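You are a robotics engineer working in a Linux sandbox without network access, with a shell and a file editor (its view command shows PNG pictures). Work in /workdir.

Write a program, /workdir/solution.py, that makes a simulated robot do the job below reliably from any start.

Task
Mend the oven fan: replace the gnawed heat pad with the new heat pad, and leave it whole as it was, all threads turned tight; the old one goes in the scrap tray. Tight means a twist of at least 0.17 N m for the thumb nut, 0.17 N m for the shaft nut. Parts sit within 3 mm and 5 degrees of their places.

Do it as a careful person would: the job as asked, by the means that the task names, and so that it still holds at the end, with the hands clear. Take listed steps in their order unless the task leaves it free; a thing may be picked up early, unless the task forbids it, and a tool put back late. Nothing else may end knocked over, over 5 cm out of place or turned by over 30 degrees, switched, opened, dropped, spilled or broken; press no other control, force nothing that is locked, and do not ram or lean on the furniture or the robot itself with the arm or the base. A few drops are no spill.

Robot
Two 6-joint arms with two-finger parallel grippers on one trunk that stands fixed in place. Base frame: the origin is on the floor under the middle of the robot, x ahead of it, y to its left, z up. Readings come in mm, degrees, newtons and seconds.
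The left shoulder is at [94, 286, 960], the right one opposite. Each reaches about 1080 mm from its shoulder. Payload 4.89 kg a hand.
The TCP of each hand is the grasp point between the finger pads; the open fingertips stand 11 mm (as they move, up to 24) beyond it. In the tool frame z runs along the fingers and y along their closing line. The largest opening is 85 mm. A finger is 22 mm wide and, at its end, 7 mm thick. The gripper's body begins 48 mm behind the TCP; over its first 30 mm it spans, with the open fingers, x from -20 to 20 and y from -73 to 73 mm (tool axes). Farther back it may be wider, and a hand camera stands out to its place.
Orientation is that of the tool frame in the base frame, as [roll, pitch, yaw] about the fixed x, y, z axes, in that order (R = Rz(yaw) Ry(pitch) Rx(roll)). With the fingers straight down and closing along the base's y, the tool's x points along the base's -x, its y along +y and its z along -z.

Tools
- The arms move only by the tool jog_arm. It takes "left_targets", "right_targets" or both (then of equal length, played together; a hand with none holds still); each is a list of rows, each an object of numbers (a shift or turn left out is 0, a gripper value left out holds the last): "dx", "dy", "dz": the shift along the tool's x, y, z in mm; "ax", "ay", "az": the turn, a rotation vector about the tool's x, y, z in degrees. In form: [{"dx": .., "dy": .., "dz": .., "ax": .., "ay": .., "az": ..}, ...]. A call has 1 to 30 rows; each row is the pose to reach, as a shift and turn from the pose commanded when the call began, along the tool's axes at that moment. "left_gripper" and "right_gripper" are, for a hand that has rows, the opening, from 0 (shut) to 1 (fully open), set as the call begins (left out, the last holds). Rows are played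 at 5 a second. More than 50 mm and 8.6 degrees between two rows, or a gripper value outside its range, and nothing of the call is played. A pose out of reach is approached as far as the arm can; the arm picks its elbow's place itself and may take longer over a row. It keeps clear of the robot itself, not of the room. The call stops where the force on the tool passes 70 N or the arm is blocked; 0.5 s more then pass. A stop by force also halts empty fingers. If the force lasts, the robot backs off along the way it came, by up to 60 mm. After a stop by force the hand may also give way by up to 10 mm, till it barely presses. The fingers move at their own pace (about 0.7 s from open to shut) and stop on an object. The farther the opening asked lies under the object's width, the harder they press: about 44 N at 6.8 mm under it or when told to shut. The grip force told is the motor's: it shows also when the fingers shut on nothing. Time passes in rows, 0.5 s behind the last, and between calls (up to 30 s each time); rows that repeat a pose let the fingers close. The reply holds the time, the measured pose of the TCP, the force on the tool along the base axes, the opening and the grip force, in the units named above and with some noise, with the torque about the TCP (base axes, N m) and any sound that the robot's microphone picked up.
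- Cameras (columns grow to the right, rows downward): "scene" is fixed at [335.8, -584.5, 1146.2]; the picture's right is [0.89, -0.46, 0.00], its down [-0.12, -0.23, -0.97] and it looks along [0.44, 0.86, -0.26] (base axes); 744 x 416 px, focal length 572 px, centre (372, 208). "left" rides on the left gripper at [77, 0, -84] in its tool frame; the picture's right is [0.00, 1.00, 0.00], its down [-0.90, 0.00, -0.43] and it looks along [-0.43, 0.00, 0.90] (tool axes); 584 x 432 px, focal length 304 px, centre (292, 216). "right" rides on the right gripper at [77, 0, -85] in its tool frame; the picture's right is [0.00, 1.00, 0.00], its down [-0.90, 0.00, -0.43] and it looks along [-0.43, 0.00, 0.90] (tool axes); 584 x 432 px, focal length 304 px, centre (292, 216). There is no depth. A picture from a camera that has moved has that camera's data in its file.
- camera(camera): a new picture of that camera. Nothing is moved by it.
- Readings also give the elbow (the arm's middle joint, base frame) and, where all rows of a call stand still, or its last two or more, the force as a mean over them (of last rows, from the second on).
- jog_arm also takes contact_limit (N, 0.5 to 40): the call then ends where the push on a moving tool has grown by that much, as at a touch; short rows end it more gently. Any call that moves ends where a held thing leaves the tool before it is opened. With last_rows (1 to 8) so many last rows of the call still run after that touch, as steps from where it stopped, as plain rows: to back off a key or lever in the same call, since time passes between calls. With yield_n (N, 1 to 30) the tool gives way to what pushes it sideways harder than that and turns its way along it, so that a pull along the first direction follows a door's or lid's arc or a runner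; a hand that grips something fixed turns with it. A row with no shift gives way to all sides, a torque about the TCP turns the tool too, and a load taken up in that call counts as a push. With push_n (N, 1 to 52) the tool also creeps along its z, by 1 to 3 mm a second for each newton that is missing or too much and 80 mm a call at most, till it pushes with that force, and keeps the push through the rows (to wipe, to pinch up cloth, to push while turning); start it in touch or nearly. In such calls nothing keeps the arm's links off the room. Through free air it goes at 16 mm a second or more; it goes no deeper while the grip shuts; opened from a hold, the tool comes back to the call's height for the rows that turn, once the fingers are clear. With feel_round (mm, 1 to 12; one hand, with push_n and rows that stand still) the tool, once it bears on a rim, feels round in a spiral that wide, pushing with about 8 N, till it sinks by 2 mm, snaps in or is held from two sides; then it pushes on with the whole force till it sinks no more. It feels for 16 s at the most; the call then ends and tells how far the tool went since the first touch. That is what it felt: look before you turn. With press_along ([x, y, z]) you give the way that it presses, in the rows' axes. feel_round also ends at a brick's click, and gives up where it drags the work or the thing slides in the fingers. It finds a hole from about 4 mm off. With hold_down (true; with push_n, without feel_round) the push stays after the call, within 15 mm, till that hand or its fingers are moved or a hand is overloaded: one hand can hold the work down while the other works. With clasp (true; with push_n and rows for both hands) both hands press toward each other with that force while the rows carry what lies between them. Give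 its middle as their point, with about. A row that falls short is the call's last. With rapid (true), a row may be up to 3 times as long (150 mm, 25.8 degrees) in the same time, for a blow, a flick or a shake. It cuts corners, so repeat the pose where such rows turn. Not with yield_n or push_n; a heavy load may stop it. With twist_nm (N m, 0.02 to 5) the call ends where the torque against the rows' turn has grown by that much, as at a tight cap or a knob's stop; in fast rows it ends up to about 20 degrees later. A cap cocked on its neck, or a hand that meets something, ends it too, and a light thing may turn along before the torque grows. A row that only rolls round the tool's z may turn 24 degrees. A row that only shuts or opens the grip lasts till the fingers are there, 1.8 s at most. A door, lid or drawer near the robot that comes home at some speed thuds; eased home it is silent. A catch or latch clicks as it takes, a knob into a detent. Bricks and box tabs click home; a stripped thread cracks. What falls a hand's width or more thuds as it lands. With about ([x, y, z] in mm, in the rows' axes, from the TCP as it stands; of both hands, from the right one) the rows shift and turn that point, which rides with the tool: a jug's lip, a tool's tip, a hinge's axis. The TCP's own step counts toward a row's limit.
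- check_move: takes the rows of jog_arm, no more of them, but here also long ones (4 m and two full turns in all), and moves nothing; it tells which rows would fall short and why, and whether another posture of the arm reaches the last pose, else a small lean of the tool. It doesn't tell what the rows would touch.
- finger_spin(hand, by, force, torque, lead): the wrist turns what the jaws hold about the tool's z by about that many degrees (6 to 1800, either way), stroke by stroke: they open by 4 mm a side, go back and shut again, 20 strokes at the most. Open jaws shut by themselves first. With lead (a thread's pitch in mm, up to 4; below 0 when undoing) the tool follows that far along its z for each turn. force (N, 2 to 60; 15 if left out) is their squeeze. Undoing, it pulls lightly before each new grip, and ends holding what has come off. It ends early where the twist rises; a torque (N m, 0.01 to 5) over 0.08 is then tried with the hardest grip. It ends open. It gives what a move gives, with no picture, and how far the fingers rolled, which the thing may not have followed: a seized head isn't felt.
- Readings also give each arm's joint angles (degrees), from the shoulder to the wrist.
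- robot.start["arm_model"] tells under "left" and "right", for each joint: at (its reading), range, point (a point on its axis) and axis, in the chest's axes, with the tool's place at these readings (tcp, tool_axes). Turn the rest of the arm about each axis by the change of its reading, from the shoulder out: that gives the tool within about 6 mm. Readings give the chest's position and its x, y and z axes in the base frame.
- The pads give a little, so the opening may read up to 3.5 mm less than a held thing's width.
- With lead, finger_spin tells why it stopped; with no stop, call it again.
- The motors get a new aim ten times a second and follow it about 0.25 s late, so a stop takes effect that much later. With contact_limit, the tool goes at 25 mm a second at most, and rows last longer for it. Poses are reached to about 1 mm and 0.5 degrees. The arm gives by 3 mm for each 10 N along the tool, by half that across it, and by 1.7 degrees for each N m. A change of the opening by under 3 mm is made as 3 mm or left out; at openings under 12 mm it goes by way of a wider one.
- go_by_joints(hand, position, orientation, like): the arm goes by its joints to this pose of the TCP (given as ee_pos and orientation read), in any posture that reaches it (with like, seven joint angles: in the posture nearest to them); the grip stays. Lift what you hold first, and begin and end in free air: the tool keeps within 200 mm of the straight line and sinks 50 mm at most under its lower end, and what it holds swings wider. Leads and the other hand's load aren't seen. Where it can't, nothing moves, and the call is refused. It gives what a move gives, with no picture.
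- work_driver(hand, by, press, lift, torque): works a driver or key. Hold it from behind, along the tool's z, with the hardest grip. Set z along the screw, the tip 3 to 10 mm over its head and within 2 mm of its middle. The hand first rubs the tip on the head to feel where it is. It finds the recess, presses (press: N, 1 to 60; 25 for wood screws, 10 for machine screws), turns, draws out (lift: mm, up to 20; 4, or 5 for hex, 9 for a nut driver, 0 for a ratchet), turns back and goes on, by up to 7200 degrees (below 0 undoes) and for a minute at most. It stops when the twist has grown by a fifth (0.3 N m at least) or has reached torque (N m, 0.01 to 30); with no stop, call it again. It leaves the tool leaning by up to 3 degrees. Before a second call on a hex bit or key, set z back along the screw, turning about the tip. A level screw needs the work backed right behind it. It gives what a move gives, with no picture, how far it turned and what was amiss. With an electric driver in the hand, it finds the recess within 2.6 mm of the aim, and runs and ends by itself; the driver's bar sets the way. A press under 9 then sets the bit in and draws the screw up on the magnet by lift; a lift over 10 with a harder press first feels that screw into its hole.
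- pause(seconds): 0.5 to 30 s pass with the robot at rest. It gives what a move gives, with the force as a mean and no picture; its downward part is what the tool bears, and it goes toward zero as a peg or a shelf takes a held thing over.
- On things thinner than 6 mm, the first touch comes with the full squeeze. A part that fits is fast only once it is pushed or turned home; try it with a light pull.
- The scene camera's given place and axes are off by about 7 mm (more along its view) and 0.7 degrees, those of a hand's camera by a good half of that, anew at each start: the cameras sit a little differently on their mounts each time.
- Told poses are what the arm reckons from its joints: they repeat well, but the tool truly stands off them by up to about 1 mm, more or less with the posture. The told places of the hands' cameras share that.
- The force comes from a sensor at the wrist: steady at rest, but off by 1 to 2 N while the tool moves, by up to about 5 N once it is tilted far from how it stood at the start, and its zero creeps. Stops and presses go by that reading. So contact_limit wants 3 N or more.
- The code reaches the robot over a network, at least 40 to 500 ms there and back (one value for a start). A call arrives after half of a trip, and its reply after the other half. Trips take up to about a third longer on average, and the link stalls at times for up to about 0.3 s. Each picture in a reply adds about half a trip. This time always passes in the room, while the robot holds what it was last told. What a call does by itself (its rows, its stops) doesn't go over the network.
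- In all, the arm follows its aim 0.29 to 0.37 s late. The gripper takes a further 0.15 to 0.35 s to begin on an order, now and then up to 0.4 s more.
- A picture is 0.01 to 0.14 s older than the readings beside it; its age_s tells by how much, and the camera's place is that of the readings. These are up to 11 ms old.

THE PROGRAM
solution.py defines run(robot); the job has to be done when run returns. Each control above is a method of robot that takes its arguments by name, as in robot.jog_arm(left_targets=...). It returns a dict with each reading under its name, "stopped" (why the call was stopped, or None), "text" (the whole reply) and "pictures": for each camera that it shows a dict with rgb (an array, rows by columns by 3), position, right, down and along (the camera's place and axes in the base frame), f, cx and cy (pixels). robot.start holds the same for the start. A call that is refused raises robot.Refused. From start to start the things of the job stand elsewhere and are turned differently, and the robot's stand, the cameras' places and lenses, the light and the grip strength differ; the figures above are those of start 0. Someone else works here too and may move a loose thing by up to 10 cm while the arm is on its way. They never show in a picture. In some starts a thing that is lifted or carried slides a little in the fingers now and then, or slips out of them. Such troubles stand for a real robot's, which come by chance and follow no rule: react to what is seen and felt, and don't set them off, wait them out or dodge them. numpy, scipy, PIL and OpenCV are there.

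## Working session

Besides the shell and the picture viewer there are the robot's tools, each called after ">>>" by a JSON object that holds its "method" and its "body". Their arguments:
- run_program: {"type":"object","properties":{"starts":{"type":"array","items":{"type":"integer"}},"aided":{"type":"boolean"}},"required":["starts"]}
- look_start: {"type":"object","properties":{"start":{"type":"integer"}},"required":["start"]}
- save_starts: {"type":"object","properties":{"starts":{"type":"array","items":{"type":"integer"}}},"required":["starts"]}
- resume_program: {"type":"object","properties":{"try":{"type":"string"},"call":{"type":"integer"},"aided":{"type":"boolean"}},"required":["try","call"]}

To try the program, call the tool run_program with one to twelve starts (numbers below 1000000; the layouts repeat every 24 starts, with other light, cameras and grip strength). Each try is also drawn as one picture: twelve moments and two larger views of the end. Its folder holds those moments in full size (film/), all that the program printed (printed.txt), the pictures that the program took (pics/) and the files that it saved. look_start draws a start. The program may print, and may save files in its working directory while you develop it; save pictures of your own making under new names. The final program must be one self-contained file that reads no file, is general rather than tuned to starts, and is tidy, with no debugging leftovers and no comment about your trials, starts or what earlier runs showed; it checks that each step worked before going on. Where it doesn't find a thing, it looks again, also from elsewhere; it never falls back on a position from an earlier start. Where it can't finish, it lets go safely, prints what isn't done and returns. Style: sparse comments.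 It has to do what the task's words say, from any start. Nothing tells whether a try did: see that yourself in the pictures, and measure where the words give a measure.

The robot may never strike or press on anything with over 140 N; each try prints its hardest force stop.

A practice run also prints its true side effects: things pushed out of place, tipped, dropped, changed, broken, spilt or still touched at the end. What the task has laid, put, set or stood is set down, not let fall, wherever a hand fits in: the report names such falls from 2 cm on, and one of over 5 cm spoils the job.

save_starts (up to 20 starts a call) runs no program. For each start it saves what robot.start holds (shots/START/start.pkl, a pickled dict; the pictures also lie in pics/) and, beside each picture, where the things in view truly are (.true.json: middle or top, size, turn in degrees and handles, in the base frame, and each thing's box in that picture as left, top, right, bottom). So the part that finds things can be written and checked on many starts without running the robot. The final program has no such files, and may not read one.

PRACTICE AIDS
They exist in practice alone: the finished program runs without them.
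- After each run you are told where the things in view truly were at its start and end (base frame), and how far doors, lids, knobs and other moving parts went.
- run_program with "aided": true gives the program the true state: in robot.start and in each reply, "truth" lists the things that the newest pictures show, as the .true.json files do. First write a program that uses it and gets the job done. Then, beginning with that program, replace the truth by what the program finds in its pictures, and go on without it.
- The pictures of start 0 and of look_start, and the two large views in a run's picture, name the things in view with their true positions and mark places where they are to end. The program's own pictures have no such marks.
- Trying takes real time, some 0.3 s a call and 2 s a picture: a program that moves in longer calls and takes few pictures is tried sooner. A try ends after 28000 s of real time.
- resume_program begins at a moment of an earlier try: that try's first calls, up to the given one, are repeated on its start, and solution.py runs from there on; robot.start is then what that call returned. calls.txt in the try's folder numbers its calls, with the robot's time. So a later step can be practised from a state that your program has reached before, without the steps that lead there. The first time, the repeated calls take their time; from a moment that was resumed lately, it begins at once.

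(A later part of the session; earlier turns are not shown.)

```bash
cd /workdir; cut -c1-230 runs/017_start0/log.txt
```

```text
    0.0 #0    survey
   33.2 #21     calibrate (view1 view2 view3 view4 view5 view6 view7 view8) <822.0 249.0 850.1 y-0.1 l0.0> -> None fan <818.1 246.4 740.5 y-90.0 l0.0> blades 0.02 mount [-2.59 -2.9  -2.39 -0.1  -0.17 -0.07]
   38.3 #23     locate view10 scrap tray -> True <825.4 -42.3 740.5 y89.4 l0.0> 
   38.3 #23     locate view10 new pad -> True <715.1 146.5 740.5 y67.5 l0.0> T[715.0, 146.0, 746.0] y67.0 t0 z[740.0, 753.0]
   42.5 #25     locate view11 scrap tray -> True <825.3 -40.6 740.5 y89.6 l0.0> T[827.0, -40.0, 752.0] y-90.0 t0 z[740.0, 765.0]
   42.5 #25     locate view11 new pad -> True <714.5 145.8 740.5 y67.5 l0.0> T[715.0, 146.0, 746.0] y67.0 t0 z[740.0, 753.0]
   42.5 #25   remove shaft nut
   42.5 #25     unscrew shaft nut
  106.6 #51       lifts_freely -> False 
  118.8 #57       lifts_freely -> False 
  129.9 #62       lifts_freely -> True 
  129.9 #63       take shaft nut <817.6 246.0 876.6 y126.9 l0.0> -> None [  0.33   0.69 -30.06  -0.1   -0.    -0.  ] w24.8 T[818.0, 246.0, 886.0] y-9.0 t0 z[877.0, 896.0]
  129.9 #63     park shaft nut
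  129.9 #63       choose_spot shaft nut -> <902.1 342.4 740.5 y-113.1 l0.0> 
  129.9 #63       set_down <902.1 342.4 740.5 y-113.1 l0.0>
  139.4 #66         check_hold -> True [  1.04   0.14 -27.2   -0.1   -4.41   0.  ] <902.1 341.8 782.0 y-113.0 l4.4> T[902.0, 343.0, 791.0] y109.0 t0 z[782.0, 801.0]
  143.3 #68            >> stopped in row 10 (left hand): the force on the tool changed by as much as was asked; the commanded pose now lies on the row's line, as far along as t [902.2, 340.9, 768.1] [-0.7, -0.5, 1.6] [0.08, -0.09,
  143.3 #68         release
  146.1 #71       locate view14 shaft nut -> True <903.0 342.3 740.5 y-0.0 l0.0> T[903.0, 342.0, 749.0] y109.0 t0 z[740.0, 759.0]
  146.1 #71   remove impeller
  146.1 #71     pick impeller
  150.2 #73       locate view15 impeller -> True <818.1 246.6 850.5 y-90.0 l0.0> T[818.0, 247.0, 859.0] y-90.0 t0 z[850.0, 868.0]
  153.6 #75       locate view16 impeller -> True <818.0 246.5 850.5 y-90.0 l0.0> T[818.0, 247.0, 859.0] y-90.0 t0 z[850.0, 868.0]
  156.8 #77       locate view17 impeller -> True <818.0 246.4 850.5 y-90.0 l0.0> T[818.0, 247.0, 859.0] y-90.0 t0 z[850.0, 868.0]
  158.8 #79       take impeller <817.9 246.6 850.5 y-85.7 l0.0> -> None [  0.18  -0.15 -30.47   0.12  -0.17 -70.55] w25.2 T[818.0, 247.0, 859.0] y-82.0 t0 z[850.0, 868.0]
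  158.8 #79     park impeller
  158.8 #79       choose_spot impeller -> <722.1 378.4 740.5 y-85.7 l0.0> 
  158.8 #79       set_down <722.1 378.4 740.5 y-85.7 l0.0>
  163.1 #81         check_hold -> True [  0.39  -0.04 -30.47   0.5   -0.49 -67.04] <722.3 378.1 778.3 y-82.2 l0.5> T[722.0, 378.0, 787.0] y-82.0 t0 z[778.0, 796.0]
  167.5 #83            >> stopped in row 11 (left hand): the force on the tool changed by as much as was asked; the commanded pose now lies on the row's line, as far along as t [722.6, 378.6, 770.8] [-0.8, -0.6, 1.2] [0.03, -0.02,
  167.5 #83         release
  170.2 #86       locate view20 impeller -> True <722.6 378.3 740.3 y-85.4 l0.0> T[723.0, 378.0, 749.0] y-85.0 t0 z[740.0, 758.0]
  170.2 #86     measure_studs
  179.3 #92   measure_studs -> None fan <818.0 246.5 740.5 y-90.1 l0.0> blades 0.06
  179.3 #92   remove thumb nut+52
  179.3 #92     unscrew thumb nut+52
  243.3 #119      lifts_freely -> False 
  255.1 #125      lifts_freely -> False 
  265.9 #130      lifts_freely -> True 
  265.9 #131      take thumb nut+52 <817.5 194.2 833.3 y123.2 l0.0> -> None [ -0.38   0.62 -29.08   0.1    0.2   -0.  ] w23.1 T[818.0, 194.0, 841.0] y-80.0 t0 z[834.0, 848.0]
  265.9 #131    park thumb nut+52
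  265.9 #131      choose_spot thumb nut+52 -> <902.0 162.5 740.5 y123.2 l0.0> 
  265.9 #131      set_down <902.0 162.5 740.5 y123.2 l0.0>
  269.1 #133        check_hold -> False [ -0.38   0.62 -29.08   0.1    0.2   -0.  ] <902.4 162.3 778.4 y123.2 l0.1> T[903.0, 162.0, 786.0] y-80.0 t0 z[779.0, 793.0]
  273.4 #135           >> stopped in row 11 (left hand): the force on the tool changed by as much as was asked; the commanded pose now lies on the row's line, as far along as t [902.7, 162.8, 768.2] [-0.8, -0.8, 0.5] [0.1, -0.11, 
  273.4 #135        release
  276.0 #138      locate view26 thumb nut+52 -> True <902.8 161.9 739.1 y123.2 l0.0> T[903.0, 162.0, 747.0] y-80.0 t0 z[740.0, 754.0]
  276.0 #138  remove thumb nut-52
  276.0 #138    unscrew thumb nut-52
  343.1 #165      lifts_freely -> False 
  355.2 #171      lifts_freely -> False 
  365.9 #176      lifts_freely -> True 
  365.9 #177      take thumb nut-52 <817.7 298.2 833.9 y131.1 l0.0> -> None [ -0.33   0.34 -28.95   0.1   -0.    -0.  ] w23.1 T[818.0, 298.0, 842.0] y-72.0 t0 z[835.0, 849.0] T[903.0, 162.0, 747.0] y-80.0 t0 z[740.0, 754.0]
  365.9 #177    park thumb nut-52
  365.9 #177      choose_spot thumb nut-52 -> <842.0 390.5 740.5 y-78.9 l0.0> 
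  365.9 #177      set_down <842.0 390.5 740.5 y-78.9 l0.0>
  374.0 #180        check_hold -> False [ -0.33   0.34 -28.95   0.1   -0.    -0.  ] <842.3 390.3 778.7 y-78.9 l0.3> T[842.0, 390.0, 787.0] y78.0 t0 z[780.0, 794.0] T[903.0, 162.0, 747.0] y-80.0 t0 z[740.0, 754.0]
  378.2 #182           >> stopped in row 11 (left hand): the force on the tool changed by as much as was asked; the commanded pose now lies on the row's line, as far along as t [842.5, 390.0, 767.9] [-0.5, -0.9, 0.2] [0.11, -0.08,
  378.2 #182        release
  381.1 #185      locate view29 thumb nut-52 -> True <842.1 390.6 740.5 y-0.0 l0.0> T[842.0, 390.0, 747.0] y78.0 t0 z[740.0, 754.0] T[903.0, 162.0, 747.0] y-80.0 t0 z[740.0, 754.0]
  381.1 #185  remove clamp plate
  381.1 #185    pick clamp plate
  383.3 #187      locate view30 clamp plate -> True <818.2 246.3 823.5 y-90.0 l0.0> T[818.0, 247.0, 831.0] y-90.0 t0 z[823.0, 839.0]
  387.5 #189      locate view31 clamp plate -> True <818.1 246.7 823.5 y-90.0 l0.0> T[818.0, 247.0, 831.0] y-90.0 t0 z[823.0, 839.0]
  391.4 #191      locate view32 clamp plate -> True <818.0 246.5 823.5 y-90.0 l0.0> T[818.0, 247.0, 831.0] y-90.0 t0 z[823.0, 839.0]
  393.8 #193      take clamp plate <817.1 246.5 823.5 y-90.0 l0.0> -> None [ -0.26  -0.14 -24.47  -0.1    0.2    0.1 ] w56.1 T[817.0, 247.0, 831.0] y-90.0 t0 z[823.0, 839.0]
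  393.8 #193    park clamp plate
  393.8 #193      choose_spot clamp plate -> <902.0 450.5 740.5 y-60.0 l0.0> 
  393.8 #193      set_down <902.0 450.5 740.5 y-60.0 l0.0>
  398.9 #195        check_hold -> False [ -0.26  -0.14 -24.47  -0.1    0.2    0.1 ] <902.1 450.4 778.6 y-60.2 l0.1> T[902.0, 451.0, 786.0] y-60.0 t0 z[778.0, 794.0]
  402.8 #197           >> stopped in row 10 (left hand): the force on the tool changed by as much as was asked; the commanded pose now lies on the row's line, as far along as t [902.0, 450.2, 765.2] [-0.4, -0.8, -2.4] [0.1, -0.06,
  402.8 #197        release
  405.4 #200      locate view35 clamp plate -> True <901.6 450.3 740.5 y-60.0 l0.0> T[902.0, 451.0, 748.0] y-60.0 t0 z[740.0, 756.0]
  405.4 #200  remove gnawed pad
  405.4 #200    pick gnawed pad
  408.5 #202      locate view36 gnawed pad -> True <817.9 246.4 810.5 y-89.9 l0.0> T[818.0, 247.0, 816.0] y-90.0 t0 z[810.0, 823.0]
  412.6 #204      locate view37 gnawed pad -> True <817.7 246.7 810.5 y-89.9 l0.0> T[818.0, 247.0, 816.0] y-90.0 t0 z[810.0, 823.0]
  416.4 #206      locate view38 gnawed pad -> True <817.6 246.6 810.5 y-89.9 l0.0> T[818.0, 247.0, 816.0] y-90.0 t0 z[810.0, 823.0]
  419.0 #208      take gnawed pad <817.9 246.6 810.5 y-89.9 l0.0> -> None [ -0.25  -0.34 -22.97   0.2    0.2    0.07] w54.1 T[818.0, 247.0, 817.0] y-90.0 t0 z[810.0, 823.0]
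  419.0 #208    scrap gnawed pad
  423.8 #210      locate view40 scrap tray -> True <825.0 -39.6 740.5 y89.5 l0.0> T[827.0, -40.0, 752.0] y-90.0 t0 z[740.0, 765.0]
  423.8 #210      set_down <825.0 -39.6 744.5 y-90.5 l0.0>
  425.8 #212        check_hold -> False [ -0.25  -0.34 -22.97   0.2    0.2    0.07] <825.8 -40.0 782.2 y-90.3 l0.1> T[826.0, -40.0, 788.0] y-90.0 t0 z[782.0, 795.0]
  429.9 #214           >> stopped in row 11 (left hand): the force on the tool changed by as much as was asked; the commanded pose now lies on the row's line, as far along as t [825.7, -39.7, 767.5] [-1.3, -0.8, 0.8] [0.21, -0.11,
  429.9 #214        release
  433.7 #218      locate view42 gnawed pad -> True <825.3 -39.4 744.5 y-90.3 l0.0> T[825.0, -39.0, 750.0] y-90.0 t0 z[744.0, 757.0]
  433.7 #218  refit new pad
  433.7 #218    pick new pad None
  439.5 #220      locate view43 new pad -> True <714.4 145.8 740.5 y67.5 l0.0> T[715.0, 146.0, 746.0] y67.0 t0 z[740.0, 753.0]
  443.8 #222      locate view44 new pad -> True <714.3 145.5 740.5 y67.5 l0.0> T[715.0, 146.0, 746.0] y67.0 t0 z[740.0, 753.0]
  447.6 #224      locate view45 new pad -> True <714.2 145.5 740.5 y67.5 l0.0> T[715.0, 146.0, 746.0] y67.0 t0 z[740.0, 753.0]
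  450.3 #226      take new pad <714.1 145.5 740.5 y67.5 l0.0> -> None [ -0.26   0.24 -23.67  -0.3    0.2   -0.1 ] w54.1 T[715.0, 146.0, 747.0] y67.0 t0 z[740.0, 753.0]
  450.3 #226    slip_over new pad
  456.9 #228      check_hold -> True [  0.5   -0.12 -24.06  -0.18   0.18  -0.02] <818.0 245.8 890.9 y-89.8 l0.2> T[818.0, 246.0, 897.0] y-90.0 t0 z[891.0, 904.0]
  463.3 #230         >> stopped in row 22 (left hand): the force on the tool changed by as much as was asked; the commanded pose now lies on the row's line, as far along as t [818.6, 247.2, 834.1] [-0.9, -0.4, -0.1] [0.0, -0.14, -
  463.3 #230      release 45
  466.0 #233    seat_error new pad -> (0.55 -0.47 0.28) T[819.0, 247.0, 816.0] y-90.0 t0 z[810.0, 823.0]
  466.0 #233  refit clamp plate
  466.0 #233    pick clamp plate <818.0 246.5 823.5 y-90.1 l0.0>
  468.0 #235      locate view49 clamp plate -> True <901.8 450.4 740.5 y-59.9 l0.0> T[902.0, 451.0, 748.0] y-60.0 t0 z[740.0, 756.0]
  472.1 #237      locate view50 clamp plate -> True <901.7 450.6 740.5 y-59.9 l0.0> T[902.0, 451.0, 748.0] y-60.0 t0 z[740.0, 756.0]
  475.9 #239      locate view51 clamp plate -> True <901.5 450.4 740.5 y-59.8 l0.0> T[902.0, 451.0, 748.0] y-60.0 t0 z[740.0, 756.0]
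  478.4 #241      take clamp plate <901.2 450.7 740.5 y-59.9 l0.0> -> None [ -0.42  -0.43 -24.67  -0.1    0.2    0.04] w56.1 T[901.0, 451.0, 748.0] y-60.0 t0 z[740.0, 756.0]
  478.4 #241    slip_over clamp plate
  482.6 #243      check_hold -> True [  0.26  -0.22 -31.84   0.07   0.11  -0.03] <818.2 245.7 883.5 y-89.8 l0.0> T[818.0, 246.0, 891.0] y-90.0 t0 z[883.0, 899.0]
  488.5 #245         >> stopped in row 20 (left hand): the force on the tool changed by as much as was asked; the commanded pose now lies on the row's line, as far along as t [818.6, 246.7, 855.4] [-1.1, -0.5, 0.8] [0.1, -0.2, 0.0
  488.5 #245      release 45
  491.2 #248    seat_error clamp plate -> (0.45 -0.25 0.33) T[818.0, 247.0, 831.0] y-90.0 t0 z[823.0, 839.0]
  491.2 #248  refit thumb nut-52
  491.2 #248    pick thumb nut-52 <818.0 298.5 826.5 y-90.1 l0.0>
  492.9 #250      locate view55 thumb nut-52 -> True <842.1 390.6 740.5 y-0.0 l0.0> T[842.0, 390.0, 747.0] y78.0 t0 z[740.0, 754.0] T[903.0, 162.0, 747.0] y-80.0 t0 z[740.0, 754.0]
  496.5 #252      locate view56 thumb nut-52 -> True <841.9 390.6 740.5 y-0.0 l0.0> T[842.0, 390.0, 747.0] y78.0 t0 z[740.0, 754.0] T[903.0, 162.0, 747.0] y-80.0 t0 z[740.0, 754.0]
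  499.5 #254      locate view57 thumb nut-52 -> True <841.6 390.6 740.5 y-75.0 l0.0> T[842.0, 390.0, 747.0] y78.0 t0 z[740.0, 754.0] T[903.0, 162.0, 747.0] y-80.0 t0 z[740.0, 754.0]
  501.2 #256      take thumb nut-52 <841.4 390.8 740.5 y-75.0 l0.0> -> None [ -0.02  -0.31 -27.17  -0.    -0.    -0.2 ] w23.1 T[842.0, 391.0, 747.0] y84.0 t0 z[740.0, 754.0] T[903.0, 162.0, 747.0] y-80.0 t0 z[740.0, 754.0]
  501.2 #256    slip_over thumb nut-52
  504.7 #258      check_hold -> True [ -0.48  -0.34 -27.32  -0.    -1.33  -0.2 ] <817.1 298.1 850.3 y-15.3 l1.1> T[818.0, 298.0, 857.0] y144.0 t0 z[850.0, 864.0] T[903.0, 162.0, 747.0] y-80.0 t0 z[740.0, 754.0]
  508.7 #260         >> stopped in row 12 (left hand): the force on the tool changed by as much as was asked; the commanded pose now lies on the row's line, as far along as t [818.6, 298.6, 860.0] [-0.8, -1.1, 0.0] [0.12, -0.09, -
  508.7 #260      release 0
  510.1 #261    screw_down thumb nut-52
  590.5 #298         >> stops so far: 1, the hardest at 70 N | stopped in row 10 (left hand): the force on the tool passed its limit at 70 N (the readings are from after the  [816.7, 298.5, 853.8] [-1.4, -1.2, -1.1] [0.16, -0.21, 
  594.5 #299         >> stops so far: 1, the hardest at 70 N [818.2, 297.9, 853.7] [-1.1, -0.7, -0.6] [0.09, -0.16, -0.01] 33.3
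  595.8 #300         >> stops so far: 1, the hardest at 70 N [818.5, 298.3, 853.7] [-1.1, -0.8, -0.9] [0.13, -0.18, -0.03] 24.5
  596.7 #301         >> stops so far: 1, the hardest at 70 N [818.5, 298.3, 853.7] [-1.7, -0.8, 1.5] [0.16, -0.24, -0.03] 24.5
  600.4 #302         >> stops so far: 1, the hardest at 70 N | stopped in row 13 (left hand): the torque grew by the amount asked; the commanded pose is now the measured one [818.2, 298.6, 852.9] [-2.0, -0.9, -0.5] [0.11, -0.19, -
  601.9 #303         >> stops so far: 1, the hardest at 70 N [818.5, 299.4, 852.7] [-1.0, -1.2, -1.1] [0.16, -0.15, -0.01] 33.3
  601.9 #303        tighten thumb nut-52 0
  604.2 #304             >> stops so far: 1, the hardest at 70 N [818.3, 298.6, 853.4] [-1.3, -1.1, -0.9] [0.15, -0.17, 0.0] 33.3
  605.6 #305             >> stops so far: 1, the hardest at 70 N [818.4, 298.6, 853.5] [-0.4, -1.3, 0.2] [0.15, 0.0, -0.14] 23.1
  606.9 #306             >> stops so far: 1, the hardest at 70 N [818.4, 298.7, 853.5] [-0.3, -1.3, -0.8] [0.35, -0.15, 0.22] 23.1
  608.2 #307             >> stops so far: 1, the hardest at 70 N [818.4, 298.7, 853.5] [-1.7, -0.7, -0.1] [-0.06, -0.17, 0.38] 23.1
  609.5 #308             >> stops so far: 1, the hardest at 70 N [818.4, 298.6, 853.5] [-1.0, -1.1, -1.1] [0.13, -0.14, -0.01] 33.3
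  609.5 #308      tighten thumb nut-52 0 -> True 
  610.9 #309         >> stops so far: 1, the hardest at 70 N [818.2, 298.6, 888.4] [-0.9, -1.1, -0.9] [0.14, -0.15, -0.01] 39.1
  610.9 #310      seat_error thumb nut-52 -> (0.24 -0.68 0.00) T[818.0, 299.0, 833.0] y149.0 t0 z[826.0, 840.0] T[903.0, 162.0, 747.0] y-80.0 t0 z[740.0, 754.0]
  610.9 #310  refit thumb nut+52
  610.9 #310    pick thumb nut+52 <818.0 194.5 826.5 y-90.1 l0.0>
  615.6 #311         >> stops so far: 1, the hardest at 70 N [903.0, 161.6, 840.8] [-1.1, -1.1, -0.7] [0.14, -0.17, 0.01] 39.1
  615.6 #312      locate view61 thumb nut+52 -> True <902.6 162.1 739.1 y138.2 l0.0> T[903.0, 162.0, 747.0] y-80.0 t0 z[740.0, 754.0]
  619.0 #313         >> stops so far: 1, the hardest at 70 N [903.0, 161.8, 790.0] [-1.1, -1.0, -0.7] [0.13, -0.15, 0.01] 39.1
  619.0 #314      locate view62 thumb nut+52 -> True <903.4 161.2 740.5 y-0.0 l0.0> T[903.0, 162.0, 747.0] y-80.0 t0 z[740.0, 754.0]
  622.0 #315         >> stops so far: 1, the hardest at 70 N [903.5, 161.7, 767.5] [-0.9, -1.1, -0.6] [0.16, -0.13, 0.0] 39.1
  622.0 #316      locate view63 thumb nut+52 -> True <903.4 161.5 740.5 y-0.0 l0.0> T[903.0, 162.0, 747.0] y-80.0 t0 z[740.0, 754.0]
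< truncated lines 144-181 >
...8, -1.1] [0.1, -0.16, -0.02] 23.1
  696.4 #352         >> stops so far: 1, the hardest at 70 N [817.8, 195.1, 855.2] [0.1, 1.7, 0.8] [0.14, -0.14, -0.03] 23.1
  701.0 #353         >> stops so far: 1, the hardest at 70 N [818.0, 194.5, 854.5] [-1.0, -0.2, 2.0] [0.1, -0.15, 0.02] 23.1
  702.3 #354         >> stops so far: 1, the hardest at 70 N [817.7, 194.4, 853.4] [-0.6, -1.2, -0.3] [0.15, -0.09, 0.0] 33.3
  705.6 #355         >> stops so far: 1, the hardest at 70 N [817.6, 194.3, 854.8] [-0.6, -0.8, -0.9] [0.11, -0.11, -0.01] 33.3
  707.3 #356         >> stops so far: 1, the hardest at 70 N [818.3, 194.4, 854.4] [1.3, 0.4, -0.5] [0.13, -0.14, -0.05] 24.5
  708.3 #357         >> stops so far: 1, the hardest at 70 N [818.3, 194.5, 854.4] [0.4, 1.4, 1.3] [0.11, -0.1, -0.05] 24.5
  713.2 #358         >> stops so far: 1, the hardest at 70 N [818.3, 194.8, 853.8] [0.9, 2.1, 1.2] [0.01, -0.15, 0.03] 23.1
  714.9 #359         >> stops so far: 1, the hardest at 70 N [818.3, 194.9, 853.8] [-1.3, -0.6, -0.8] [0.07, -0.19, 0.0] 33.3
  718.4 #360         >> stops so far: 1, the hardest at 70 N [817.4, 193.4, 853.3] [-0.9, -1.2, -1.0] [0.15, -0.13, -0.01] 33.3
  720.0 #361         >> stops so far: 1, the hardest at 70 N [818.1, 194.5, 853.6] [1.1, 0.7, -1.0] [0.11, -0.18, -0.03] 24.1
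  720.9 #362         >> stops so far: 1, the hardest at 70 N [818.2, 194.6, 853.6] [0.4, 1.9, 1.0] [0.11, -0.16, -0.03] 24.1
  723.9 #363         >> stops so far: 1, the hardest at 70 N | stopped in row 13 (left hand): the torque grew by the amount asked; the commanded pose is now the measured one [817.6, 193.8, 852.7] [-1.3, -2.8, -1.1] [0.23, -0.31, -
  725.2 #364         >> stops so far: 1, the hardest at 70 N [818.6, 194.8, 852.7] [-1.2, -0.9, -0.6] [0.11, -0.17, -0.01] 33.3
  725.2 #364        tighten thumb nut+52 0
  727.5 #365             >> stops so far: 1, the hardest at 70 N [818.6, 195.0, 854.0] [-1.1, -0.8, -0.9] [0.09, -0.18, -0.02] 33.3
  728.4 #366             >> stops so far: 1, the hardest at 70 N [818.6, 195.0, 854.1] [-1.2, -0.9, -0.9] [0.1, -0.19, -0.02] 33.3
  729.9 #367             >> stops so far: 1, the hardest at 70 N [818.6, 194.9, 854.2] [-2.4, -0.7, 0.7] [0.01, -0.27, -0.04] 24.8
  731.4 #368             >> stops so far: 1, the hardest at 70 N [818.7, 194.9, 854.2] [0.0, -1.6, -0.9] [0.19, -0.23, 0.15] 23.1
  732.8 #369             >> stops so far: 1, the hardest at 70 N [818.8, 194.9, 854.2] [-1.0, -0.4, 0.0] [0.09, -0.1, 0.28] 23.1
  734.1 #370             >> stops so far: 1, the hardest at 70 N [818.4, 195.0, 854.1] [-1.1, -1.1, -0.9] [0.15, -0.17, -0.01] 33.3
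  734.1 #370      tighten thumb nut+52 0 -> True 
  735.5 #371         >> stops so far: 1, the hardest at 70 N [818.2, 195.1, 888.6] [-1.3, -0.6, -0.9] [0.07, -0.2, -0.02] 39.1
  735.5 #372      seat_error thumb nut+52 -> (0.15 -0.86 0.00) T[818.0, 299.0, 833.0] y149.0 t0 z[826.0, 840.0] T[818.0, 195.0, 833.0] y138.0 t0 z[826.0, 840.0]
  735.5 #372  refit impeller
  735.5 #372    pick impeller <818.0 246.5 850.5 y-90.0 l0.0>
  738.8 #373         >> stops so far: 1, the hardest at 70 N [721.9, 378.4, 845.1] [-1.2, -1.0, -0.7] [0.13, -0.19, 0.0] 42.2
  738.8 #374      locate view67 impeller -> True <722.5 378.2 740.5 y-85.4 l0.0> T[723.0, 378.0, 749.0] y-85.0 t0 z[740.0, 758.0]
  742.2 #375         >> stops so far: 1, the hardest at 70 N [722.3, 378.3, 794.4] [-1.0, -1.3, -0.2] [0.16, -0.16, 0.01] 42.2
  742.2 #376      locate view68 impeller -> True <700.7 329.6 740.5 y-87.2 l0.0> T[701.0, 330.0, 749.0] y-87.0 t0 z[740.0, 758.0]
  744.7 #377         >> stops so far: 1, the hardest at 70 N [700.7, 329.8, 845.8] [-1.0, -1.2, -0.9] [0.14, -0.15, -0.01] 42.2
  744.7 #378      locate view69 impeller -> True <700.9 329.7 740.5 y-87.2 l0.0> T[701.0, 330.0, 749.0] y-87.0 t0 z[740.0, 758.0]
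  748.2 #379         >> stops so far: 1, the hardest at 70 N [700.9, 329.9, 795.2] [-1.0, -1.2, -0.7] [0.18, -0.15, 0.0] 42.2
  748.2 #380      locate view70 impeller -> True <700.7 329.7 740.5 y-87.2 l0.0> T[701.0, 330.0, 749.0] y-87.0 t0 z[740.0, 758.0]
  751.2 #381         >> stops so far: 1, the hardest at 70 N [700.9, 329.5, 770.4] [-0.9, -1.3, -0.6] [0.17, -0.13, 0.01] 42.2
  751.2 #382      locate view71 impeller -> True <700.7 329.4 740.5 y-87.2 l0.0> T[701.0, 330.0, 749.0] y-87.0 t0 z[740.0, 758.0]
  753.1 #383         >> stops so far: 1, the hardest at 70 N [700.8, 329.5, 770.4] [-1.2, -0.7, -0.4] [0.11, -0.2, 0.02] 24.8
  753.1 #384      take impeller <700.2 329.5 740.5 y-80.8 l0.0> -> None [ -0.3   -0.58 -29.87  -0.2   -0.04 -23.45] w24.8 T[700.0, 330.0, 749.0] y-79.0 t0 z[740.0, 758.0]
  753.1 #384    slip_over impeller
  757.0 #385         >> stops so far: 1, the hardest at 70 N [818.4, 246.0, 921.1] [-1.3, -0.7, -1.8] [0.09, -0.18, 0.01] 24.8
  757.0 #386      check_hold -> True [ -0.11  -0.1  -29.63  -0.01   0.16 -21.94] <818.4 246.1 891.5 y-88.4 l0.3> T[818.0, 247.0, 900.0] y-89.0 t0 z[891.0, 909.0]
  758.4 #387         >> stops so far: 1, the hardest at 70 N [818.1, 246.5, 921.5] [-1.2, -1.1, -1.9] [0.13, -0.17, 0.0] 24.8
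  762.0 #388         >> stops so far: 1, the hardest at 70 N | stopped in row 14 (left hand): the force on the tool changed by as much as was asked; the commanded pose now li [818.5, 246.5, 880.5] [-1.2, -1.3, 0.1] [0.15, -0.18, 0
  762.0 #388      release 45
  763.3 #389           >> stops so far: 1, the hardest at 70 N [818.5, 246.5, 880.5] [-1.2, -1.3, -0.6] [0.16, -0.18, 0.01] 38.4
  764.6 #390           >> stops so far: 1, the hardest at 70 N [818.2, 246.7, 925.7] [-1.4, -1.4, -1.0] [0.19, -0.19, -0.02] 38.4
  764.6 #391    seat_error impeller -> (0.48 -0.20 0.11) T[818.0, 247.0, 859.0] y-90.0 t0 z[850.0, 868.0]
  764.6 #391  refit shaft nut
  764.6 #391    pick shaft nut <818.0 246.5 868.5 y-90.1 l0.0>
  767.6 #392         >> stops so far: 1, the hardest at 70 N [902.8, 342.8, 844.9] [-0.7, -1.1, -0.5] [0.13, -0.11, 0.01] 38.4
  767.6 #393      locate view75 shaft nut -> True <903.1 342.2 740.5 y-120.0 l0.0> T[903.0, 342.0, 749.0] y109.0 t0 z[740.0, 759.0]
  770.9 #394         >> stops so far: 1, the hardest at 70 N [902.8, 342.4, 794.1] [-0.8, -1.1, -0.7] [0.15, -0.11, -0.01] 38.4
  770.9 #395      locate view76 shaft nut -> True <903.2 342.2 740.5 y-120.0 l0.0> T[903.0, 342.0, 749.0] y109.0 t0 z[740.0, 759.0]
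  773.9 #396         >> stops so far: 1, the hardest at 70 N [903.3, 342.5, 769.4] [-1.1, -1.1, -0.8] [0.14, -0.17, 0.0] 38.4
  773.9 #397      locate view77 shaft nut -> True <902.9 342.0 740.5 y-120.0 l0.0> T[903.0, 342.0, 749.0] y109.0 t0 z[740.0, 759.0]
  775.6 #398         >> stops so far: 1, the hardest at 70 N [903.3, 342.5, 769.8] [-1.1, -1.1, -0.5] [0.15, -0.21, -0.01] 24.8
  775.6 #399      take shaft nut <903.0 341.9 740.5 y-120.0 l0.0> -> None [  0.85   0.18 -29.26   0.2   -0.3   -0.  ] w24.8 T[903.0, 342.0, 750.0] y109.0 t0 z[740.0, 759.0]
  775.6 #399    slip_over shaft nut
  780.9 #400         >> stops so far: 1, the hardest at 70 N [816.5, 247.1, 921.3] [-0.5, -1.1, -1.5] [0.15, -0.05, -0.01] 24.8
  780.9 #401      check_hold -> True [ -0.76  -0.18 -29.3    0.2    5.9   -0.01] <815.7 247.1 892.0 y-15.1 l6.0> T[817.0, 247.0, 901.0] y-146.0 t0 z[891.0, 910.0]
  782.0 #402         >> stops so far: 1, the hardest at 70 N [815.9, 247.2, 920.4] [-1.2, -0.8, -1.7] [0.1, -0.19, 0.02] 24.8
  784.9 #403         >> stops so far: 1, the hardest at 70 N | stopped in row 12 (left hand): the force on the tool changed by as much as was asked; the commanded pose now li [816.0, 247.2, 904.0] [-0.9, -1.0, 0.0] [0.15, -0.18, 0
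  784.9 #403      release 0
  786.2 #404           >> stops so far: 1, the hardest at 70 N [816.0, 247.2, 904.0] [-1.0, -1.2, -0.5] [0.15, -0.18, 0.04] 34.7
  786.2 #404    screw_down shaft nut
  787.2 #405         >> stops so far: 1, the hardest at 70 N [817.4, 246.8, 903.9] [-1.1, -1.4, -0.6] [0.19, -0.16, -0.02] 34.7
  789.3 #406         >> stops so far: 1, the hardest at 70 N [817.4, 246.8, 903.7] [-1.0, -1.1, -1.3] [0.16, -0.15, 0.0] 34.7
  790.8 #407         >> stops so far: 1, the hardest at 70 N [817.7, 247.1, 903.9] [0.5, -0.1, -0.4] [0.17, -0.19, 0.01] 24.8
  791.7 #408         >> stops so far: 1, the hardest at 70 N [817.7, 247.2, 903.8] [-0.4, -0.7, 1.7] [0.18, -0.13, 0.01] 24.8
  795.0 #409         >> stops so far: 1, the hardest at 70 N [817.7, 246.5, 903.0] [-1.3, -0.7, 2.2] [0.12, -0.25, 0.02] 24.8
  797.0 #410         >> stops so far: 1, the hardest at 70 N [817.4, 246.5, 902.0] [-0.8, -1.0, -0.7] [0.12, -0.14, 0.0] 32.6
  800.4 #411         >> stops so far: 1, the hardest at 70 N [817.9, 246.3, 902.1] [-1.0, -1.0, -0.7] [0.13, -0.16, -0.02] 32.6
  801.7 #412         >> stops so far: 1, the hardest at 70 N [818.6, 246.4, 902.4] [0.0, -0.3, -0.6] [0.13, -0.17, 0.01] 24.8
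  802.6 #413         >> stops so far: 1, the hardest at 70 N [818.6, 246.4, 902.4] [-0.9, -0.5, 1.7] [0.11, -0.15, 0.01] 24.8
  806.0 #414         >> stops so far: 1, the hardest at 70 N [818.4, 246.9, 901.4] [-0.9, -0.9, 1.9] [0.01, -0.27, 0.03] 24.8
  807.1 #415         >> stops so far: 1, the hardest at 70 N [818.4, 246.8, 900.4] [-0.9, -1.4, -0.6] [0.17, -0.12, -0.01] 33.7
  810.5 #416         >> stops so far: 1, the hardest at 70 N [818.0, 246.4, 902.0] [-0.8, -1.1, -0.9] [0.14, -0.12, 0.0] 33.7
  812.0 #417         >> stops so far: 1, the hardest at 70 N [818.3, 246.6, 902.1] [0.4, -0.6, -0.7] [0.19, -0.14, -0.01] 24.8
  812.9 #418         >> stops so far: 1, the hardest at 70 N [818.3, 246.6, 902.1] [-0.4, -0.7, 1.5] [0.15, -0.11, -0.01] 24.8
  816.2 #419         >> stops so far: 1, the hardest at 70 N [818.4, 246.7, 901.1] [0.1, 1.6, 1.5] [-0.02, -0.29, 0.0] 24.8
  817.8 #420         >> stops so far: 1, the hardest at 70 N [817.8, 245.7, 900.3] [-0.8, -1.0, -0.6] [0.12, -0.11, -0.01] 33.3
  821.1 #421         >> stops so far: 1, the hardest at 70 N [818.0, 246.5, 900.6] [-0.8, -1.1, -0.6] [0.15, -0.11, 0.01] 33.3
  822.6 #422         >> stops so far: 1, the hardest at 70 N [818.3, 246.7, 900.9] [0.4, -0.2, 0.0] [0.19, -0.17, 0.0] 24.8
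  823.5 #423         >> stops so far: 1, the hardest at 70 N [818.3, 246.7, 900.9] [-0.5, -0.6, 1.9] [0.16, -0.11, 0.0] 24.8
  826.9 #424         >> stops so far: 1, the hardest at 70 N [818.3, 246.7, 900.1] [-0.8, -0.7, 2.1] [0.11, -0.15, 0.03] 24.8
  828.2 #425         >> stops so far: 1, the hardest at 70 N [817.9, 246.7, 898.9] [-1.0, -1.0, -0.9] [0.12, -0.14, 0.0] 33.7
  831.5 #426         >> stops so far: 1, the hardest at 70 N [817.8, 246.4, 899.8] [-0.9, -1.1, -0.8] [0.15, -0.13, 0.0] 33.7
  833.1 #427         >> stops so far: 1, the hardest at 70 N [818.2, 246.8, 900.1] [1.2, 0.6, -0.9] [0.15, -0.16, 0.0] 24.8
  834.0 #428         >> stops so far: 1, the hardest at 70 N [818.2, 246.8, 900.1] [0.7, 1.7, 0.9] [0.18, -0.16, -0.02] 24.8
  837.7 #429         >> stops so far: 1, the hardest at 70 N [818.1, 246.6, 899.3] [-1.2, 0.1, 2.0] [0.11, -0.15, 0.02] 24.8
  839.0 #430         >> stops so far: 1, the hardest at 70 N [817.9, 246.7, 898.3] [-1.3, -0.8, -0.4] [0.09, -0.18, 0.0] 32.6
  842.4 #431         >> stops so far: 1, the hardest at 70 N [817.5, 245.8, 899.7] [-0.8, -1.0, -0.5] [0.14, -0.11, -0.02] 32.6
  843.9 #432         >> stops so far: 1, the hardest at 70 N [818.4, 246.5, 900.0] [0.2, 1.5, 1.1] [0.09, -0.14, -0.03] 24.8
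  844.8 #433         >> stops so far: 1, the hardest at 70 N [818.4, 246.5, 900.0] [0.3, 1.4, 1.1] [0.1, -0.12, -0.03] 24.8
  849.3 #434         >> stops so far: 1, the hardest at 70 N [818.3, 246.7, 899.3] [-1.6, 1.1, 2.0] [0.07, -0.28, 0.02] 24.8
  851.0 #435         >> stops so far: 1, the hardest at 70 N [818.3, 246.8, 899.3] [-1.1, -1.3, -1.1] [0.19, -0.18, 0.0] 33.7
  854.4 #436         >> stops so far: 1, the hardest at 70 N [817.9, 246.0, 897.3] [-1.0, -0.9, -0.7] [0.13, -0.15, -0.01] 33.7
  855.3 #437         >> stops so far: 1, the hardest at 70 N [817.9, 246.1, 898.5] [-1.2, -1.0, -0.8] [0.14, -0.18, -0.02] 33.7
  856.8 #438         >> stops so far: 1, the hardest at 70 N [818.5, 246.6, 898.7] [1.0, 0.5, -0.7] [0.13, -0.21, 0.02] 24.5
  857.7 #439         >> stops so far: 1, the hardest at 70 N [818.5, 246.6, 898.7] [3.3, 0.4, 0.7] [0.11, -0.18, 0.02] 24.5
  861.1 #440         >> stops so far: 1, the hardest at 70 N [818.4, 246.8, 897.7] [3.1, -0.4, 1.0] [0.2, -0.15, 0.02] 24.5
  862.8 #441         >> stops so far: 1, the hardest at 70 N [818.4, 246.8, 897.7] [-1.2, -1.4, -0.7] [0.19, -0.19, -0.01] 33.3
  866.3 #442         >> stops so far: 1, the hardest at 70 N [817.0, 246.4, 897.2] [-1.0, -0.8, -0.8] [0.11, -0.14, 0.0] 33.3
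  867.9 #443         >> stops so far: 1, the hardest at 70 N [817.9, 247.0, 897.3] [1.4, 0.6, -0.7] [0.12, -0.2, 0.0] 24.8
  868.8 #444         >> stops so far: 1, the hardest at 70 N [817.9, 247.0, 897.3] [0.1, 1.5, 1.0] [0.12, -0.16, 0.0] 24.8
  872.0 #445         >> stops so far: 1, the hardest at 70 N | stopped in row 11 (left hand): the torque grew by the amount asked; the commanded pose is now the measured one [818.4, 246.0, 896.3] [-0.3, -0.4, -0.9] [0.0, -0.24, 0.
  873.3 #446         >> stops so far: 1, the hardest at 70 N [818.5, 246.1, 896.3] [-1.1, -0.9, -0.8] [0.12, -0.17, 0.01] 33.3
  873.3 #446        tighten shaft nut 0
  875.2 #447             >> stops so far: 1, the hardest at 70 N [817.7, 246.5, 898.0] [-0.8, -0.8, -0.9] [0.1, -0.13, -0.02] 33.3
  876.5 #448             >> stops so far: 1, the hardest at 70 N [818.0, 246.2, 898.2] [0.5, -1.9, -0.3] [0.09, -0.14, 0.01] 24.8
  877.9 #449             >> stops so far: 1, the hardest at 70 N [817.9, 246.3, 898.1] [-0.1, -0.9, -0.7] [0.16, -0.1, 0.16] 24.8
  879.2 #450             >> stops so far: 1, the hardest at 70 N [817.9, 246.4, 898.1] [-0.8, -1.2, -0.7] [0.2, -0.16, 0.12] 24.8
  880.5 #451             >> stops so far: 1, the hardest at 70 N [817.9, 246.4, 898.1] [-0.7, -1.1, -1.3] [0.2, -0.09, 0.16] 24.8
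  881.9 #452             >> stops so far: 1, the hardest at 70 N [818.0, 246.5, 898.0] [-1.2, -1.0, -0.1] [0.13, -0.09, 0.24] 24.8
  883.2 #453             >> stops so far: 1, the hardest at 70 N [818.0, 246.5, 898.0] [-1.4, -0.9, 0.1] [0.08, -0.16, 0.18] 24.5
  884.5 #454             >> stops so far: 1, the hardest at 70 N [818.0, 246.5, 898.1] [-1.4, -1.2, -0.3] [0.15, -0.2, -0.01] 33.3
  884.5 #454      tighten shaft nut 0 -> True 
  885.8 #455         >> stops so far: 1, the hardest at 70 N [817.7, 246.8, 933.4] [-0.9, -1.0, -0.9] [0.11, -0.13, -0.03] 39.1
  885.8 #456      seat_error shaft nut -> (0.22 -0.12 0.00) T[818.0, 247.0, 877.0] y-145.0 t0 z[868.0, 887.0]
  885.8 #456  withdraw
  887.4 #457       >> stops so far: 1, the hardest at 70 N [817.7, 246.8, 933.3] [-1.0, -0.9, -1.1] [0.09, -0.14, -0.02] 47.3
  888.5 #458       >> stops so far: 1, the hardest at 70 N [817.5, 246.8, 973.6] [-0.6, -1.0, -0.7] [0.13, -0.1, -0.01] 47.3
  890.6 #459       >> stops so far: 1, the hardest at 70 N [622.9, 290.3, 1021.1] [-0.6, -1.2, -0.8] [0.18, -0.09, 0.0] 85.3
  890.6 #459  cpu 35
```

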